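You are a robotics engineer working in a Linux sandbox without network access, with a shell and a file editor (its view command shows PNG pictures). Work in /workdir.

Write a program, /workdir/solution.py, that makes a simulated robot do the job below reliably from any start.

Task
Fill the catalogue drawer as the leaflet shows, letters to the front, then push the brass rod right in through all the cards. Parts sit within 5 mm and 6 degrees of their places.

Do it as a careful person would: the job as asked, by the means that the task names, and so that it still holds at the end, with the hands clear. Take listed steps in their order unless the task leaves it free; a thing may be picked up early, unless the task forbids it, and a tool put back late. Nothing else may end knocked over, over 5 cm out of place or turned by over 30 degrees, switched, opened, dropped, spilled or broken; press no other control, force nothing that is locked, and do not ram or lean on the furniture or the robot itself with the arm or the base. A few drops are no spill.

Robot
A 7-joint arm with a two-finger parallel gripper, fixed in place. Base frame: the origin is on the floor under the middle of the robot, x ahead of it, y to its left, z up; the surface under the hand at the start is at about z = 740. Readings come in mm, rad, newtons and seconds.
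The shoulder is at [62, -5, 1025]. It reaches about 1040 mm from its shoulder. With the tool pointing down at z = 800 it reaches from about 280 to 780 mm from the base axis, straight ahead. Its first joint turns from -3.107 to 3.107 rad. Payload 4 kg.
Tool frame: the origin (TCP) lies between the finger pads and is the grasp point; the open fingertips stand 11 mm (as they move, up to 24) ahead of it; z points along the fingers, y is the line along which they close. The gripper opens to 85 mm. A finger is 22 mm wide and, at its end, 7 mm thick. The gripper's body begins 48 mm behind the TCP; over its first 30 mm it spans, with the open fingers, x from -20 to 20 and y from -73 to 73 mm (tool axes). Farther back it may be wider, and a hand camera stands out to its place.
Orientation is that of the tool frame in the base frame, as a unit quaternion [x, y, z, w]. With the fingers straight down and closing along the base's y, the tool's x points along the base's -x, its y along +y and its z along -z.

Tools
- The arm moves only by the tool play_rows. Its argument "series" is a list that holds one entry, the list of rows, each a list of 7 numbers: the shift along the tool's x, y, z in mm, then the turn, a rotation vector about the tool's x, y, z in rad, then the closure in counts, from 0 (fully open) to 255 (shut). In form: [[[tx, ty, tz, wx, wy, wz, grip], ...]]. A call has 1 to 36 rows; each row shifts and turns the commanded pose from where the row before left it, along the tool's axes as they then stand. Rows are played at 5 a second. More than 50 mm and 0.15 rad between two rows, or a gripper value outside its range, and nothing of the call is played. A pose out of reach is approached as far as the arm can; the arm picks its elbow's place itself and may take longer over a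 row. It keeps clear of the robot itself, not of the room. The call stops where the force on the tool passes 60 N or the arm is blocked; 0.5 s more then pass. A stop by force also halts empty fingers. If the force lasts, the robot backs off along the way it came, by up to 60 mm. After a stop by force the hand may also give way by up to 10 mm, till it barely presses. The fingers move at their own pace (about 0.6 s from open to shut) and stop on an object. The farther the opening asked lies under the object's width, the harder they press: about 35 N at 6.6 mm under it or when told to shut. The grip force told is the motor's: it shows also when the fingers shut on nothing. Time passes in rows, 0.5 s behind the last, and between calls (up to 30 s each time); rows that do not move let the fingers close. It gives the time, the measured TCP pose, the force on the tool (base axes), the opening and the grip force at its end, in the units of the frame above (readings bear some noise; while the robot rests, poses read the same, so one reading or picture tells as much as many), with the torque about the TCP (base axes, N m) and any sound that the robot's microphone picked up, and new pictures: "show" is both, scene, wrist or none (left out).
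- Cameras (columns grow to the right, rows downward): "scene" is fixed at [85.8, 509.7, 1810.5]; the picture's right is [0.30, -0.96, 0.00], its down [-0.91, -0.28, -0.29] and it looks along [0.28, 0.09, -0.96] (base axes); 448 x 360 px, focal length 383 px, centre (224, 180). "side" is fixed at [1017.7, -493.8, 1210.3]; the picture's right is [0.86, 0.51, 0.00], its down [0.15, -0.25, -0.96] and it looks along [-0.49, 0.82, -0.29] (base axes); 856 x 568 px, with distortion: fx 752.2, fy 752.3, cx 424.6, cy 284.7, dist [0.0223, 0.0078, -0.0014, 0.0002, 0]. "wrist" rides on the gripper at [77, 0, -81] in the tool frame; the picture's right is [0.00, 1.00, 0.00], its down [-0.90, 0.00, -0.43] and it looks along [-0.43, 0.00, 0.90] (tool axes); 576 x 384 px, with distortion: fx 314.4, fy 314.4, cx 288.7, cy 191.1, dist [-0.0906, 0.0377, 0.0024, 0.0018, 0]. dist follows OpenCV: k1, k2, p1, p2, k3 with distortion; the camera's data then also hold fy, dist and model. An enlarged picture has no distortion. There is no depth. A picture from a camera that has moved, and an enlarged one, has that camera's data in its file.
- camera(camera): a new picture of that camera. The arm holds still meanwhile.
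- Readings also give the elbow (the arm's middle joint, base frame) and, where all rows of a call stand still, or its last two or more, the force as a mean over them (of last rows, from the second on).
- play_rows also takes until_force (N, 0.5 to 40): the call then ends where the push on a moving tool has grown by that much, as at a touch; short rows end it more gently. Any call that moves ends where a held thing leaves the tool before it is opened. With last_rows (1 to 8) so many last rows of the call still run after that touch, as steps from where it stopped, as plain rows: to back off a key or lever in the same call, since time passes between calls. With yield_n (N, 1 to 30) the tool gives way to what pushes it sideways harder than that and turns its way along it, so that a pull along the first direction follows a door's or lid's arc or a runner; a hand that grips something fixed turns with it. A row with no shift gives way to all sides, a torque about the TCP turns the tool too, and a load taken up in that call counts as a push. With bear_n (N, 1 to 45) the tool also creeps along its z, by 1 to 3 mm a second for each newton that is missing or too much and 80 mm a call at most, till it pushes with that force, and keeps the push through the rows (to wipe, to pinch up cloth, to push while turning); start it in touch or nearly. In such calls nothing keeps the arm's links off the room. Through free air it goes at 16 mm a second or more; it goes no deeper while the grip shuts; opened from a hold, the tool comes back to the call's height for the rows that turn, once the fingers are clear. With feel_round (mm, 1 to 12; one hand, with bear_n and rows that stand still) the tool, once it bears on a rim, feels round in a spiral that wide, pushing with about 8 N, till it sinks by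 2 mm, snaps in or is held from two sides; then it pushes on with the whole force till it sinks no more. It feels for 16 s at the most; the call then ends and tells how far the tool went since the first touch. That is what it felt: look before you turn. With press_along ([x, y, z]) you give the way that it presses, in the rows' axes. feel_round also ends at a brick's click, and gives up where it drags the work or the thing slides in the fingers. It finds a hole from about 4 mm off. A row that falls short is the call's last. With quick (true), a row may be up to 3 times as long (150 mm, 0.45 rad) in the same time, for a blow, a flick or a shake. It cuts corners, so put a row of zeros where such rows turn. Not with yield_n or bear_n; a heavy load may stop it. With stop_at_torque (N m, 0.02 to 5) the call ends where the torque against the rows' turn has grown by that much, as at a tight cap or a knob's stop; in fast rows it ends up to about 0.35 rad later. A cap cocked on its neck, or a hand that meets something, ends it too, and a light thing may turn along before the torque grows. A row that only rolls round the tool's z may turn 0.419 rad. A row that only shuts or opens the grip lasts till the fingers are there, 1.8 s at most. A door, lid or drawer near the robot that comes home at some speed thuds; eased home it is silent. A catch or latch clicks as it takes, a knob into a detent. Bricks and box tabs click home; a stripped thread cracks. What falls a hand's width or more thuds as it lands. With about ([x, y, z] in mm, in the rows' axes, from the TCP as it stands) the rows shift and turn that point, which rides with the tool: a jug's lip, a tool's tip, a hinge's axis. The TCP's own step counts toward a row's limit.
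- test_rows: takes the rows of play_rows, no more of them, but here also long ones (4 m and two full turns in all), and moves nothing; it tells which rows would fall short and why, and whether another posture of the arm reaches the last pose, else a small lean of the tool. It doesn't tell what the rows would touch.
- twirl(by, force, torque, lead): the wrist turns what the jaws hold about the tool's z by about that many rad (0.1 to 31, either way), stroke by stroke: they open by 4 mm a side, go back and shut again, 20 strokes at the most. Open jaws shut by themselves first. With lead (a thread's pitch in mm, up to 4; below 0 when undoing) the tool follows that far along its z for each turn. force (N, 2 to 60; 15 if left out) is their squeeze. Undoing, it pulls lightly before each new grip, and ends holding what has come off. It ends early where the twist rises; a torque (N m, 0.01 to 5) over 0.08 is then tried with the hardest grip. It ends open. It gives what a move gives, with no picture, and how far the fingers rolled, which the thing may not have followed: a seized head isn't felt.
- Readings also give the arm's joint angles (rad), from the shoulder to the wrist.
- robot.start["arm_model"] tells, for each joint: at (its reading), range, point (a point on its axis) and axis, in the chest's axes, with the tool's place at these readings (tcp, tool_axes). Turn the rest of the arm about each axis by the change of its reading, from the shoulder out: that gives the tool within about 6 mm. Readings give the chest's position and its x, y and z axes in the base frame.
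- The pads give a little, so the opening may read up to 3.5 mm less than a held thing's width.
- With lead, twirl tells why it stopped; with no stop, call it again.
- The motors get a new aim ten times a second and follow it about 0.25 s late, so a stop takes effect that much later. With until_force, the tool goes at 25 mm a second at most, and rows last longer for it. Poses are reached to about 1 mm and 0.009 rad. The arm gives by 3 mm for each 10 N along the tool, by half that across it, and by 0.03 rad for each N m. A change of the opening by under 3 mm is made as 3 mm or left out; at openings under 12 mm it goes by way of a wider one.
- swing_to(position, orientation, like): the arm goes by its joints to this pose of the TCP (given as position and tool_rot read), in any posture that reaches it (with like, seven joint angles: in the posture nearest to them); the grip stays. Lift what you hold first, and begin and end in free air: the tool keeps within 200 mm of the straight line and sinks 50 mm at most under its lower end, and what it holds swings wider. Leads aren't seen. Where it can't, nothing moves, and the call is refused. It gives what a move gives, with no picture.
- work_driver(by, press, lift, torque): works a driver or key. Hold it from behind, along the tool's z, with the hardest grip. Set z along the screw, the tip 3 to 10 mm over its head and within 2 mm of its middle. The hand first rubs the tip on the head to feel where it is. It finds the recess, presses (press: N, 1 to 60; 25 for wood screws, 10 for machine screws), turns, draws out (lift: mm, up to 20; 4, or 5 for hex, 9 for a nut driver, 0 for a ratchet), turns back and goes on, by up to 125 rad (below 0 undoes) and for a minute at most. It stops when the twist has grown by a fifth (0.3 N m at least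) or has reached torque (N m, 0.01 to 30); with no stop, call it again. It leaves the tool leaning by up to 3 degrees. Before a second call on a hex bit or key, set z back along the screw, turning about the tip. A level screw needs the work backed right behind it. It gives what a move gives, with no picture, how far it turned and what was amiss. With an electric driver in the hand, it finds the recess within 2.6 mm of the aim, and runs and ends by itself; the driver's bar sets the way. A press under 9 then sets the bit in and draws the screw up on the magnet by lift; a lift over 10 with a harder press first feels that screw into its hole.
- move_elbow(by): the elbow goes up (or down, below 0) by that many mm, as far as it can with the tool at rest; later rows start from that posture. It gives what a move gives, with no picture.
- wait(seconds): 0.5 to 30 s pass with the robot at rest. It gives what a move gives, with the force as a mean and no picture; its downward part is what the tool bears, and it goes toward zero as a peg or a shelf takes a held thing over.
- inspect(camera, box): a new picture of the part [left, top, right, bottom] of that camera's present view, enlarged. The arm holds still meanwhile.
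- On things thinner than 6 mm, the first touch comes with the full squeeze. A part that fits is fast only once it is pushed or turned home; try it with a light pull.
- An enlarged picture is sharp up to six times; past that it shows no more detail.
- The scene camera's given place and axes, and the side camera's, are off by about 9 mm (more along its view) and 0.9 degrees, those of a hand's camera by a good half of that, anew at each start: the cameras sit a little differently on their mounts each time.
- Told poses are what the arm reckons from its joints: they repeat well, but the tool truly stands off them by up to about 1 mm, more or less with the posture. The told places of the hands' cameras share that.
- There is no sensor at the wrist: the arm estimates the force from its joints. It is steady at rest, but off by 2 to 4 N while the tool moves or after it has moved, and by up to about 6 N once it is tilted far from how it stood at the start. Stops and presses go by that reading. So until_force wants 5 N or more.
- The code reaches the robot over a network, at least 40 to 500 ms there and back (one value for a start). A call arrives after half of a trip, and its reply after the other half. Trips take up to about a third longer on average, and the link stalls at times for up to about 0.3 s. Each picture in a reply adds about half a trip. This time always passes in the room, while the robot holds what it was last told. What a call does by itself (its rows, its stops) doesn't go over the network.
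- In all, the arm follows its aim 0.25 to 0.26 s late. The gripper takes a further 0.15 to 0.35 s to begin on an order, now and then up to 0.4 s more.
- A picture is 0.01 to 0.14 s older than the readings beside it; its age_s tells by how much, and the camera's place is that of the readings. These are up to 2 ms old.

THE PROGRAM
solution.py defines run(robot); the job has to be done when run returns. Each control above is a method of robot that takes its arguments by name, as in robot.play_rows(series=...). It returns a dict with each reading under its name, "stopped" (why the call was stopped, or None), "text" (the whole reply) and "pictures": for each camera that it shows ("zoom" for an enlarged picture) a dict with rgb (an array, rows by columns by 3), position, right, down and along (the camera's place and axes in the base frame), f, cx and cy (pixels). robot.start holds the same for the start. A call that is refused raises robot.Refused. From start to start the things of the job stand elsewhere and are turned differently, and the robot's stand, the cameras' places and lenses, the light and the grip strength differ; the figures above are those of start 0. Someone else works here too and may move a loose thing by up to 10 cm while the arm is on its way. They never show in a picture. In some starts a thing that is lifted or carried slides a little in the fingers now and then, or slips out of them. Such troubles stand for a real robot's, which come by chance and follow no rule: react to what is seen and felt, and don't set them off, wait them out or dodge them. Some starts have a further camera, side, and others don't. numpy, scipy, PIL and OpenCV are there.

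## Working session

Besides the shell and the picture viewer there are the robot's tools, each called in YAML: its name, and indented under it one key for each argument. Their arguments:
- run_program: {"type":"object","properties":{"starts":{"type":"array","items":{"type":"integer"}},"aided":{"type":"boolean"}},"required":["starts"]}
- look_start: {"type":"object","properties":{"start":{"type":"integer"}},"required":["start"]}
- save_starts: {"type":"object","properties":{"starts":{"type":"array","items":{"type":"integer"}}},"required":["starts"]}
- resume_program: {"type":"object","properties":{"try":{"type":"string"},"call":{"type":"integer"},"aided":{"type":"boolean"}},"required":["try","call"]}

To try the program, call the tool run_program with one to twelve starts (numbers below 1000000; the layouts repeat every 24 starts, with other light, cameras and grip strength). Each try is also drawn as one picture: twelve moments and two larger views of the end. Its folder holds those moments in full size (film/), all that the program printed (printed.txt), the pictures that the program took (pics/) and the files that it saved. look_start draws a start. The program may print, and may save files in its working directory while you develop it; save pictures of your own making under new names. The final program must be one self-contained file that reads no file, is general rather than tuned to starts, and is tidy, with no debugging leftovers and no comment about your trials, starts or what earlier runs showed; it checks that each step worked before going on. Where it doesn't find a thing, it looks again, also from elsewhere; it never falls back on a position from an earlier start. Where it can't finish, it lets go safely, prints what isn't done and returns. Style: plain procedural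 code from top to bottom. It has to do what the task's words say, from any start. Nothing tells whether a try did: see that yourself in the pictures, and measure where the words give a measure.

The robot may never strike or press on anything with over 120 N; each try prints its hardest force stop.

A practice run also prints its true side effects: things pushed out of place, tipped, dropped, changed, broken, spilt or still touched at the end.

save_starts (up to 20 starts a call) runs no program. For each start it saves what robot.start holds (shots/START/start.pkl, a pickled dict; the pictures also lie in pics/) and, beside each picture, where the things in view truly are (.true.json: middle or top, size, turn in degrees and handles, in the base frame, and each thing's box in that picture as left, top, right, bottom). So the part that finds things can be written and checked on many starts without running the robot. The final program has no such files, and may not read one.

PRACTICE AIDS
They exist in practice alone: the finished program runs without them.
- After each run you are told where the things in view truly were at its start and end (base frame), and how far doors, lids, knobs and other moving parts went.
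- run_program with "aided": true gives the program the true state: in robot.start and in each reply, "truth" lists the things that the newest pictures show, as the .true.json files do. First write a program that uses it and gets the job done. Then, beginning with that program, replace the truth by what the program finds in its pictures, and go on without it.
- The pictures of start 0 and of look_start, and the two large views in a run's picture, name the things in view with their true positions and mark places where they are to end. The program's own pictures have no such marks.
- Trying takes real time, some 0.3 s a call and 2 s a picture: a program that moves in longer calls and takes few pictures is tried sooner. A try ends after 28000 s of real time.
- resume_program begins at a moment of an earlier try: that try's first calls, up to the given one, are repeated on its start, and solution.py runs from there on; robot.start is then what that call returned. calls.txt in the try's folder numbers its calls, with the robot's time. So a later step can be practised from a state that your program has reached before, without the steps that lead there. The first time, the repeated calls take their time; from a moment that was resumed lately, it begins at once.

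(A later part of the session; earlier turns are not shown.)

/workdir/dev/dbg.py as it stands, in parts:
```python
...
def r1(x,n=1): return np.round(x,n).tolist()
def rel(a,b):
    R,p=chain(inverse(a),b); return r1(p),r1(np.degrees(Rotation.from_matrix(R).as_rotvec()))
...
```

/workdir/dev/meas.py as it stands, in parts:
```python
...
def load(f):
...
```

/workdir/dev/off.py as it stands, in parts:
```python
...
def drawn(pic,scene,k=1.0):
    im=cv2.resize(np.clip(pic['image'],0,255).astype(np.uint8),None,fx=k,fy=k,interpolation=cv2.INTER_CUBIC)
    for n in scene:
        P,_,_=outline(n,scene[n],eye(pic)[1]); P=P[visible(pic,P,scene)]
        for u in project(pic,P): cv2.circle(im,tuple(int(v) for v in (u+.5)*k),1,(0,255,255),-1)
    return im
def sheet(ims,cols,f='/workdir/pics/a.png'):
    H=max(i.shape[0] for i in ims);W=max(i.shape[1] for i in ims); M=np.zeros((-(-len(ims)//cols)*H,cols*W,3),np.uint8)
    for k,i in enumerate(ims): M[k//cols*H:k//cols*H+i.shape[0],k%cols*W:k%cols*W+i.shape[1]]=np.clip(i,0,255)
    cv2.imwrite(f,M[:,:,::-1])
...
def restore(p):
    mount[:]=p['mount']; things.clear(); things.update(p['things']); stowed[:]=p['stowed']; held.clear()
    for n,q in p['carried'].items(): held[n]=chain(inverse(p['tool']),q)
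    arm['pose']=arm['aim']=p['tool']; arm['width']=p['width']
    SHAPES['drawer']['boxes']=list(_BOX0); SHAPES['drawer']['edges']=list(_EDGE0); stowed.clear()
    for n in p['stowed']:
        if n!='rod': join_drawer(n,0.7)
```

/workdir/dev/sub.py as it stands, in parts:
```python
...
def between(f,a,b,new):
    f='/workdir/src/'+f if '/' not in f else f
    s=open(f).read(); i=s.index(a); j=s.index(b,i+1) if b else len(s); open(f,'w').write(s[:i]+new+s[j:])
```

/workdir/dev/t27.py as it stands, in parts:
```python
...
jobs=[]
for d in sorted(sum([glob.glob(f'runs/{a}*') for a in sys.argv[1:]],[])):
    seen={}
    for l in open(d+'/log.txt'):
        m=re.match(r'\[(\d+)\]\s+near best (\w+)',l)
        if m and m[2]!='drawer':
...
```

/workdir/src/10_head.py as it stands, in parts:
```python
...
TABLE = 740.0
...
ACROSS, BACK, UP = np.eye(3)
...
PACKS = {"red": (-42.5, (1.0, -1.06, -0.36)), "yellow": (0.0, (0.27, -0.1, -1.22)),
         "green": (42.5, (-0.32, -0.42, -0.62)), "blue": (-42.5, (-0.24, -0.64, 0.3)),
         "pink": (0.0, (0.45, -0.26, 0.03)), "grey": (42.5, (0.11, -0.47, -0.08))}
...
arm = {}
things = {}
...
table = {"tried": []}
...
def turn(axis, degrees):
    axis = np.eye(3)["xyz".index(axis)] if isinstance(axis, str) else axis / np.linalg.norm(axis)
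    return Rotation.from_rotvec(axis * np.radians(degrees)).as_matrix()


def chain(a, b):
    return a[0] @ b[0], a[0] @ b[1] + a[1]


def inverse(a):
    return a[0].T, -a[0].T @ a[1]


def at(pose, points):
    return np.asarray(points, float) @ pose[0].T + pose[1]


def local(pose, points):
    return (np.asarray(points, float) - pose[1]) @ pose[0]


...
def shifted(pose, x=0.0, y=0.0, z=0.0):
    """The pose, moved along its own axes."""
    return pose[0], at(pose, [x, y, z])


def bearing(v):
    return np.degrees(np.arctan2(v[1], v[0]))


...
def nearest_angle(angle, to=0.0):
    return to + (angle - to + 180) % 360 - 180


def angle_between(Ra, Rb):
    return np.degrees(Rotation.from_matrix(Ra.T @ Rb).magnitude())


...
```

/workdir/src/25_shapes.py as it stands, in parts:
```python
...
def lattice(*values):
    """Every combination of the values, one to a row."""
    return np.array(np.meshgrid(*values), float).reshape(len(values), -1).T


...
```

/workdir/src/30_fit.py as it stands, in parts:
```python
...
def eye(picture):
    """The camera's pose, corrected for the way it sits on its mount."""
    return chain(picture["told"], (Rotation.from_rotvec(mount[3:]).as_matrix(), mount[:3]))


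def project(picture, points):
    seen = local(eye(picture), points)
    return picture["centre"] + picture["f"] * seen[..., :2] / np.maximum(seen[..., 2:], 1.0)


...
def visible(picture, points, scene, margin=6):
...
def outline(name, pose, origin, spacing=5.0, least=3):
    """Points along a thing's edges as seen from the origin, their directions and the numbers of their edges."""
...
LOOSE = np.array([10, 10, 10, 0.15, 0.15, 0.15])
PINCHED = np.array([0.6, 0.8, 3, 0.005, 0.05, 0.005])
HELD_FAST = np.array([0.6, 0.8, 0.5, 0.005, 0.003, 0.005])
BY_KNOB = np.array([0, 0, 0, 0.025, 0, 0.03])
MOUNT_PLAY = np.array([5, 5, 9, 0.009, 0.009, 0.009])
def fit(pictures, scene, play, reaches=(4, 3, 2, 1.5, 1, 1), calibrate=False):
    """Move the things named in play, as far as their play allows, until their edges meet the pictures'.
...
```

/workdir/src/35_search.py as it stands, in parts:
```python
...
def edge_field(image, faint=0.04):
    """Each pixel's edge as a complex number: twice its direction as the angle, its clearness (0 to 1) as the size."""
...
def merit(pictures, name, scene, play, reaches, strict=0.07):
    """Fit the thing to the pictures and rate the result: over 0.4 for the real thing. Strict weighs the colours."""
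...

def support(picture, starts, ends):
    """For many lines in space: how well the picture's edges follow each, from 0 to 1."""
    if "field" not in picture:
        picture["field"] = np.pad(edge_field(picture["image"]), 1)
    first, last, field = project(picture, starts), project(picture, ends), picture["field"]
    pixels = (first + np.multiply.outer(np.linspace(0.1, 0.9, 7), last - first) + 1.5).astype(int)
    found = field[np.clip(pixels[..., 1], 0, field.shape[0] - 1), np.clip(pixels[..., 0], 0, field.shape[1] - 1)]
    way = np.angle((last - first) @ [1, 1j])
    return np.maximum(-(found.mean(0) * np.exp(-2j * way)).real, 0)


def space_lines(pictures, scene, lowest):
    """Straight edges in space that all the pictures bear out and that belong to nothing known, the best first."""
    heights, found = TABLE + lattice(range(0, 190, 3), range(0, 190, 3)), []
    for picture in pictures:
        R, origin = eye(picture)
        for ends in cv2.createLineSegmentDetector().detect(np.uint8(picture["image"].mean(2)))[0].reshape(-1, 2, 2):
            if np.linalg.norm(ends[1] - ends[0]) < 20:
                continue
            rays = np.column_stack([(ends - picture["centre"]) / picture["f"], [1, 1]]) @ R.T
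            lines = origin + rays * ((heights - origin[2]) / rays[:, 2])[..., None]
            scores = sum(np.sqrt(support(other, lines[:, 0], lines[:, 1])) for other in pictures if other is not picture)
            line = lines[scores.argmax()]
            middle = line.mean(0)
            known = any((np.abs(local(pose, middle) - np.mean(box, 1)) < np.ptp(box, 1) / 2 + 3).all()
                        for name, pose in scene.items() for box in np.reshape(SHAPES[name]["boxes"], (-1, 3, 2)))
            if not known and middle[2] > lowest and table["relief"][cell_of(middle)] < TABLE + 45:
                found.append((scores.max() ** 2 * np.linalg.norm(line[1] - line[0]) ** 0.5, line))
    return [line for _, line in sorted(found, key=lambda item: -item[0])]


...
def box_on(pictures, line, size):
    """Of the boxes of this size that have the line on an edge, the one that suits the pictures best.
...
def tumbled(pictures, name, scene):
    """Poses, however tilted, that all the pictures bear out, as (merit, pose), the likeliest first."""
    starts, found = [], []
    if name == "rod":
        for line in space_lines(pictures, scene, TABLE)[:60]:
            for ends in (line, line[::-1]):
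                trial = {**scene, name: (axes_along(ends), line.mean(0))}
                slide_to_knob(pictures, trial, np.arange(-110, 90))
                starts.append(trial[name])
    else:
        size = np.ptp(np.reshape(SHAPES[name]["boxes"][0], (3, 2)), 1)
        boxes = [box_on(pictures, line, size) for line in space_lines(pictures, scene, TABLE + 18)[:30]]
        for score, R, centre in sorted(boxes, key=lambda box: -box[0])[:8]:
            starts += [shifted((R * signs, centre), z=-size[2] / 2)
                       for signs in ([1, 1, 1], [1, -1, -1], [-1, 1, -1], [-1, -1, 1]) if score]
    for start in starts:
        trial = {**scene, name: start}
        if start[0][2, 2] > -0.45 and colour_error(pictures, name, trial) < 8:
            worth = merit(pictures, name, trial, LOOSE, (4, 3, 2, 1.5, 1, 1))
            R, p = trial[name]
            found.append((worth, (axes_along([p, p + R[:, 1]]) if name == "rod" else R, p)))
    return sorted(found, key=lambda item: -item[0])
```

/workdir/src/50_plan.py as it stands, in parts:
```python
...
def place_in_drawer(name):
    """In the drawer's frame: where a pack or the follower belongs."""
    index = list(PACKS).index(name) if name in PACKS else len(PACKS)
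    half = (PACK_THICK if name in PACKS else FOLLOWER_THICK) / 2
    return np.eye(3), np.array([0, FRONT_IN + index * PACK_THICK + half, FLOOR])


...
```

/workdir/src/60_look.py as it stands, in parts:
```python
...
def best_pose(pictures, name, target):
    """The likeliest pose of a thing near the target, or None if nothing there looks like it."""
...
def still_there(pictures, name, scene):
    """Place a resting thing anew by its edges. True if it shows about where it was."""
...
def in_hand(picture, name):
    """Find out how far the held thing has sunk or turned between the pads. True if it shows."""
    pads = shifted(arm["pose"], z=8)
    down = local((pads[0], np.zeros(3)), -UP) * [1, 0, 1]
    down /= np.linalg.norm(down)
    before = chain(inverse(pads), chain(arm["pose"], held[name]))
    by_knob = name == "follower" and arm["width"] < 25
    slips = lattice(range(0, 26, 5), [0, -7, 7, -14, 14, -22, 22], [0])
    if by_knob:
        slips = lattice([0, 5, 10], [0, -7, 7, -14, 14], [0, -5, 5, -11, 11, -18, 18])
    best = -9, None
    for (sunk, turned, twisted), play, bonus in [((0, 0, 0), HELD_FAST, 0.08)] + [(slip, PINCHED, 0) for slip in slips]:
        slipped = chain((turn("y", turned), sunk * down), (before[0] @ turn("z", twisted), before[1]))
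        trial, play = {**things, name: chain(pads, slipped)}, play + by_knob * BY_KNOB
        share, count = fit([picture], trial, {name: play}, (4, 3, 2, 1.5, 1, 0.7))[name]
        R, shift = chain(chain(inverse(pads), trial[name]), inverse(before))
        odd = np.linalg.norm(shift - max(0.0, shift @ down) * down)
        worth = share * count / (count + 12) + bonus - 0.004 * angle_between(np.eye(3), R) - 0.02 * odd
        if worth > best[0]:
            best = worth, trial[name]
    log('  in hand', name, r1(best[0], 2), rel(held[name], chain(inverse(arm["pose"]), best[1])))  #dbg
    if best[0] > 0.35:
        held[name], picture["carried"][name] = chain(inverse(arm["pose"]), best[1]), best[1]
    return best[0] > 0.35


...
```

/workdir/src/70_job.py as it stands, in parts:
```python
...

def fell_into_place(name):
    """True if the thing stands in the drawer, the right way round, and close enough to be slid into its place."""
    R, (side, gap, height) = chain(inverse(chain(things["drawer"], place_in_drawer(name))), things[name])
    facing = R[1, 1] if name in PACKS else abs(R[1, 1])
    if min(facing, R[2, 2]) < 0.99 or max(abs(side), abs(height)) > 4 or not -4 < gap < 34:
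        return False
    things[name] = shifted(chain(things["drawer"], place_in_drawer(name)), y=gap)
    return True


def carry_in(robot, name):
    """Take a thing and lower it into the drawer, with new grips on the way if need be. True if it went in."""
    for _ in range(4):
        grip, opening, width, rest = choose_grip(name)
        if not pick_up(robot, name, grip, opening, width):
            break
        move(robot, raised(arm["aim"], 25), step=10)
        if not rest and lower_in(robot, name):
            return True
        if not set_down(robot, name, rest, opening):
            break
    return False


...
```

```bash
cd /workdir && awk -F'[][]' '$2>=13' runs/027_start68/log.txt | cut -c1-150 | grep -v "wide\|there drawer" | head -20; cat > /tmp/e.py <<'E'
from dev.sub import *
sub('src/30_fit.py','BY_KNOB = np.array([0, 0, 0, 0.025, 0, 0.03])','BY_KNOB = np.array([2.5, 0.8, 3, 0.03, 0.06, 0.05])')
between('src/60_look.py','    by_knob = name == "follower"','        share, count = fit([picture], trial','''    slips, loose, rolling = lattice(range(0, 26, 5), [0, -7, 7, -14, 14, -22, 22], [0], [0]), PINCHED, 0.02
    if name == "follower" and arm["width"] < 25:
        slips, loose, rolling = lattice([0, 7], [0, -6, 6, -13, 13], [0, -7, 7, -15, 15], [0, -4, 4]), BY_KNOB, 0.01
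    best = -9, None
    for slip, play, bonus in [((0, 0, 0, 0), HELD_FAST, 0.08)] + [(slip, loose, 0) for slip in slips]:
        sunk, turned, twisted, rolled = slip
        slipped = chain((turn("y", turned), sunk * down + rolled * ACROSS), (before[0] @ turn("z", twisted), before[1]))
        trial = {**things, name: chain(pads, slipped)}
''')
sub('src/60_look.py','- 0.004 * angle_between(np.eye(3), R) - 0.02 * odd','- 0.004 * angle_between(np.eye(3), R) - rolling * odd')
E
PYTHONPATH=. python /tmp/e.py; sed -n '/^def in_hand/,/^def shaft/p' src/60_look.py
```

```text
[13]   there red [0.86, 0.86] (0.97, 98, 0.4) ([0.1, 0.1, -0.0], [-0.0, -0.0, -0.0])
[13]   took red 21.6 ([-0.5, -0.1, 0.1], [-0.2, 0.2, 0.2])
[13] ODD SABOTAGE red [433.0, 386.0, 930.0] width 0.0 from drawer [-0.0, -34.0, 190.0]
[13]    move short sabotage ([0.0, -0.6, -0.1], [-0.0, -0.1, 0.2]) [1.3, -0.2, 0.9] [0.74, 0.64, -0.1, 1.35, 0.07, 1.16, 1.74]
[13] ODD dropped red [433.2, 385.9, 930.3] 129.7
[16]   near red 0.28 ([421.0, 368.0, 748.0], 150.0)
[16]   near best red 0.28 ([421.0, 368.0, 748.0], [-0.0, -0.0, 1.0])
[24]   near red 0.28 ([417.0, 362.0, 748.0], 149.0)
[24]   near best red 0.28 ([417.0, 362.0, 748.0], [-0.0, -0.0, 1.0])
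[33]   near red 0.42 ([418.0, 363.0, 748.0], 148.0)
[33]   near best red 0.42 ([418.0, 363.0, 748.0], [-0.0, -0.0, 1.0])
def in_hand(picture, name):
    """Find out how far the held thing has sunk or turned between the pads. True if it shows."""
    pads = shifted(arm["pose"], z=8)
    down = local((pads[0], np.zeros(3)), -UP) * [1, 0, 1]
    down /= np.linalg.norm(down)
    before = chain(inverse(pads), chain(arm["pose"], held[name]))
    slips, loose, rolling = lattice(range(0, 26, 5), [0, -7, 7, -14, 14, -22, 22], [0], [0]), PINCHED, 0.02
    if name == "follower" and arm["width"] < 25:
        slips, loose, rolling = lattice([0, 7], [0, -6, 6, -13, 13], [0, -7, 7, -15, 15], [0, -4, 4]), BY_KNOB, 0.01
    best = -9, None
    for slip, play, bonus in [((0, 0, 0, 0), HELD_FAST, 0.08)] + [(slip, loose, 0) for slip in slips]:
        sunk, turned, twisted, rolled = slip
        slipped = chain((turn("y", turned), sunk * down + rolled * ACROSS), (before[0] @ turn("z", twisted), before[1]))
        trial = {**things, name: chain(pads, slipped)}
        share, count = fit([picture], trial, {name: play}, (4, 3, 2, 1.5, 1, 0.7))[name]
        R, shift = chain(chain(inverse(pads), trial[name]), inverse(before))
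        odd = np.linalg.norm(shift - max(0.0, shift @ down) * down)
        worth = share * count / (count + 12) + bonus - 0.004 * angle_between(np.eye(3), R) - rolling * odd
        if worth > best[0]:
            best = worth, trial[name]
    log('  in hand', name, r1(best[0], 2), rel(held[name], chain(inverse(arm["pose"]), best[1])))  #dbg
    if best[0] > 0.35:
        held[name], picture["carried"][name] = chain(inverse(arm["pose"]), best[1]), best[1]
    return best[0] > 0.35


def shaft_point(picture, pose, along):
```

```bash
cd /workdir && cat > /tmp/v.py <<'E'
exec(open('dev/off.py').read())
d='runs/027_start68'; name='red'; table.update(pickle.load(open(d+'/state_red.pkl','rb'))['table'])
ps=[pickle.load(open(f'{d}/snap{i:03d}.pkl','rb')) for i in (14,15,16)]
for p in ps: p['image']=p['image'].astype(np.float32)
restore(ps[0]); things.pop(name,None); print([t for t in ps[0]['truth'] if 'red' in t['name']])
L=space_lines(ps,things,TABLE+18); print(len(L))
for i,l in enumerate(L[:30]):
    q=local(things['drawer'],l)
    if abs(q.mean(0)[:2]).max()<100: b=box_on(ps,l,np.array([125,22,75.])); print(i,r1(q,0),r1(b[0]),b[0] and (r1(local(things['drawer'],b[2]),0),r1((things['drawer'][0].T@b[1])[:,2],2)))
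for t in (10,14,18):
    sc={**things,name:chain(things['drawer'],(turn('x',t),np.array([0,-69.5+91*np.sin(np.radians(t)),8+11*np.sin(np.radians(t))])))}
    print(t,merit(ps,name,sc,LOOSE,(4,3,2,1.5,1,1)),arm['dbg'],rel(things['drawer'],sc[name]))
sheet([drawn(p,{name:sc[name]},2)[100:600,300:850]*1.5 for p in ps],3)
E
python /tmp/v.py
```

```text
[{'name': 'red card pack', 'centre': [421.0, 371.0, 794.0], 'size': [125.0, 22.0, 91.0], 'yaw': -31.0, 'tilt': 23, 'foot_top_z': [748.0, 840.0]}]
255
0 [[60.0, 81.0, 57.0], [-63.0, 80.0, 63.0]] 108.7 ([-1.0, 49.0, 37.0], [-0.01, -0.94, -0.34])
3 [[41.0, 67.0, 66.0], [-62.0, 68.0, 63.0]] 87.8 ([1.0, 35.0, 43.0], [-0.02, 0.64, 0.77])
7 [[27.0, -56.0, 84.0], [26.0, -26.0, 15.0]] 67.8 ([-37.0, -48.0, 49.0], [0.01, -0.4, 0.92])
11 [[41.0, -25.0, 6.0], [40.0, -57.0, 90.0]] 61.0 ([3.0, -59.0, 61.0], [1.0, 0.03, 0.03])
12 [[26.0, -53.0, 81.0], [26.0, -27.0, 21.0]] 73.7 ([-37.0, -50.0, 48.0], [-0.0, -0.4, 0.92])
14 [[5.0, 98.0, 36.0], [-68.0, 99.0, 36.0]] 64.7 ([-4.0, 59.0, 42.0], [-0.02, -0.91, 0.42])
19 [[-65.0, 17.0, 66.0], [-63.0, -44.0, 72.0]] 79.3 ([-36.0, 11.0, 41.0], [0.91, -0.0, -0.42])
10 0.751893921005747 (0.88, 371, 1.4) ([-1.2, -35.7, 11.5], [22.7, -0.0, 0.3])
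14 0.7517450778501964 (0.88, 373, 1.4) ([-1.2, -35.7, 11.5], [22.8, -0.0, 0.3])
18 0.7517832639540892 (0.88, 373, 1.4) ([-1.2, -35.7, 11.5], [22.8, -0.0, 0.3])
```

View /workdir/pics/a.png

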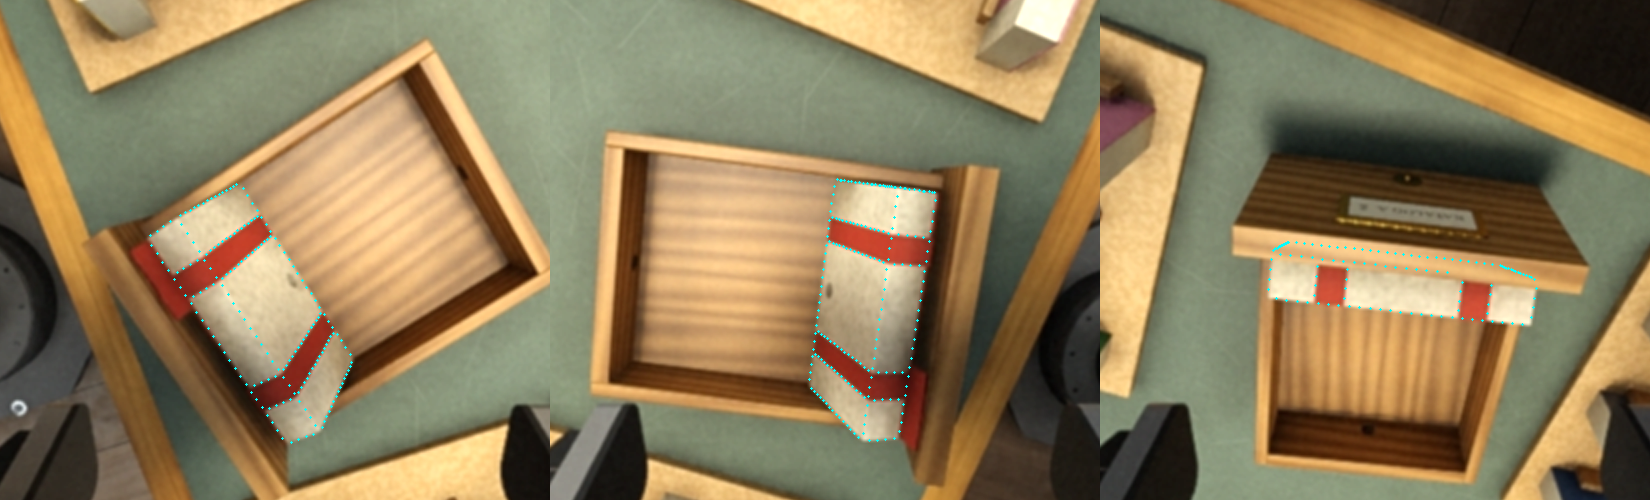

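```bash
cd /workdir && cat > /tmp/e.py <<'E'
from dev.sub import *
sub('src/35_search.py','''def support(picture, starts, ends):
    """For many lines in space: how well the picture's edges follow each, from 0 to 1."""
    if "field" not in picture:
        picture["field"] = np.pad(edge_field(picture["image"]), 1)
''','''def new_edges(picture, scene):
    """The picture's edge field without the edges of the known things, with an empty border."""
    known = np.zeros(picture["image"].shape[:2], np.uint8)
    for name, pose in scene.items():
        points = outline(name, pose, eye(picture)[1], 1.0)[0]
        columns, rows = np.round(project(picture, points[visible(picture, points, scene)])).astype(int).T
        known[rows, columns] = 1
    return np.pad(edge_field(picture["image"]) * (cv2.dilate(known, None) == 0), 1)


def support(picture, starts, ends):
    """For many lines in space: how well the picture's new edges follow each, from 0 to 1."""
''')
sub('src/35_search.py','''            scores = sum(np.sqrt(support(other, lines[:, 0], lines[:, 1])) for other in pictures if other is not picture)
''','''            scores = sum(np.sqrt(support(other, lines[:, 0], lines[:, 1])) for other in pictures)
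''')
sub('src/35_search.py','found.append((scores.max() ** 2 * np.linalg.norm(line[1] - line[0]) ** 0.5, line))','found.append((scores.max() ** 4 * np.linalg.norm(line[1] - line[0]) ** 0.5, line))')
sub('src/35_search.py','''    starts, found = [], []
    if name == "rod":''','''    pictures, starts, found = [{**picture, "field": new_edges(picture, scene)} for picture in pictures], [], []
    if name == "rod":''')
sub('src/35_search.py','TABLE + 18)[:30]]','TABLE + 18)[:50]]')
sub('src/35_search.py','key=lambda box: -box[0])[:8]:','key=lambda box: -box[0])[:14]:')
between('src/70_job.py','def fell_into_place(','def carry_in(','''def fell_into_place(name):
    """True if the thing stands or leans forward in the drawer, the right way round, so that it can be slid home."""
    R, (side, gap, height) = chain(inverse(chain(things["drawer"], place_in_drawer(name))), things[name])
    square = R[0, 0] if name in PACKS else abs(R[0, 0])
    leans = name in list(PACKS)[:-1] and 0.1 < -R[1, 2] < 0.7
    if square < 0.99 or abs(side) > 4 or not -4 < height < 4 + 8 * leans:
        return False
    if not leans:
        things[name] = shifted(chain(things["drawer"], place_in_drawer(name)), y=gap)
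    return leans and gap < 70 or R[2, 2] > 0.99 and -4 < gap < 34


''')
E
PYTHONPATH=. python /tmp/e.py
cat > dev/t29.py <<'E'
exec(open('dev/off.py').read())
import re,time
from multiprocessing import Pool
def log(*a): pass
jobs=[]
for d in sorted(sum([glob.glob(f'runs/{a}*') for a in sys.argv[1:]],[])):
    seen={}
    for l in open(d+'/log.txt'):
        m=re.match(r'\[(\d+)\]\s+near best (\w+)',l)
        if m and m[2]!='drawer':
            seen[m[2]]=seen.get(m[2],0)+1
            if seen[m[2]]<=3: jobs.append((d,int(m[1]),m[2]))
def job(j):
    d,k,name=j
    table.update(pickle.load(open(d+'/state_red.pkl','rb'))['table'])
    ps=[pickle.load(open(f'{d}/snap{i:03d}.pkl','rb')) for i in range(k-2,k+1)]
    for p in ps: p['image']=p['image'].astype(np.float32)
    restore(ps[0]); things.pop(name,None); o,R=eye(ps[0])[::-1]; target=o+R[:,2]*(TABLE+30-o[2])/R[2,2]
    T=[t for p in ps for t in p['truth'] or [] if t['name'].startswith(name) or t['name'].endswith(' '+name)]
    if np.linalg.norm(things['drawer'][1]-target)<150: still_there(ps,'drawer',things)
    t=time.time(); q=best_pose(ps,name,target); t=time.time()-t
    if q is None or not T: return f"{d[5:].replace('_start','/')}:{k} {name} none; truth {T and (T[0]['centre'],T[0]['tilt'],round(np.linalg.norm((T[0]['centre']-target)[:2])))}",t
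    c=at(q,[0,0,0 if name=='rod' else 45.5 if name in PACKS else 50]); off=np.linalg.norm(c-T[0]['centre']); te=np.degrees(np.arccos(min(1,q[0][2,2])))-T[0]['tilt']; ye=nearest_angle(bearing(q[0][:,0])-T[0]['yaw'])
    if off>3 or (name!='rod' and (abs(te)>3 or (T[0]['tilt']<45 and name in PACKS and abs(ye)>8))): return f"{d[5:].replace('_start','/')}:{k} {name} off {off:.0f} tilt err {te:.0f} yaw err {ye:.0f} true tilt {T[0]['tilt']} from target {np.linalg.norm((T[0]['centre']-target)[:2]):.0f}",t
    return None,t
with Pool(2) as P:
    R=[]
    for o,t in P.imap(job,jobs):
        R.append(t)
        if o: print(o,flush=True)
print(len(R),'cases; mean s',np.mean(R))
E
time python dev/t29.py 026 027
```

```text
026/63:64 pink off 2 tilt err 4 yaw err -0 true tilt 0 from target 5
026/63:92 rod off 3 tilt err -90 yaw err 0 true tilt 90 from target 4
026/67:16 red none; truth ([451.0, 371.0, 814.0], 90, 164)
026/67:24 red off 16 tilt err 0 yaw err 77 true tilt 90 from target 46
026/67:56 yellow none; truth ([326.0, 475.0, 793.0], 0, 232)
027/64:27 yellow none; truth ([165.0, 577.0, 814.0], 90, 132)
027/64:58 blue off 17 tilt err -50 yaw err 180 true tilt 115 from target 84
027/65:65 follower none; truth ([446.0, 847.0, 755.0], 90, 262)
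027/68:16 red none; truth ([421.0, 371.0, 794.0], 23, 17)
027/68:24 red none; truth ([421.0, 371.0, 794.0], 23, 12)
027/68:33 red off 9 tilt err -23 yaw err 179 true tilt 23 from target 21
027/69:95 rod off 5 tilt err -87 yaw err 0 true tilt 88 from target 7
49 cases; mean s 16.31392774289968
real	6m53.570s
user	13m9.649s
sys	0m9.708s
```

```bash
cd /workdir && wc -l src/*.py && cat mk
```

```text
  136 src/10_head.py
  135 src/20_move.py
   88 src/25_shapes.py
  175 src/30_fit.py
  342 src/35_search.py
  125 src/40_table.py
  220 src/50_plan.py
  232 src/60_look.py
  381 src/70_job.py
 1834 total
#!/bin/bash
cd /workdir
if [ $# -eq 0 ]; then cat src/*.py | grep -v '#dbg$' > solution.py; else cat src/*.py "$@" > solution.py; fi
python -m py_compile solution.py
```

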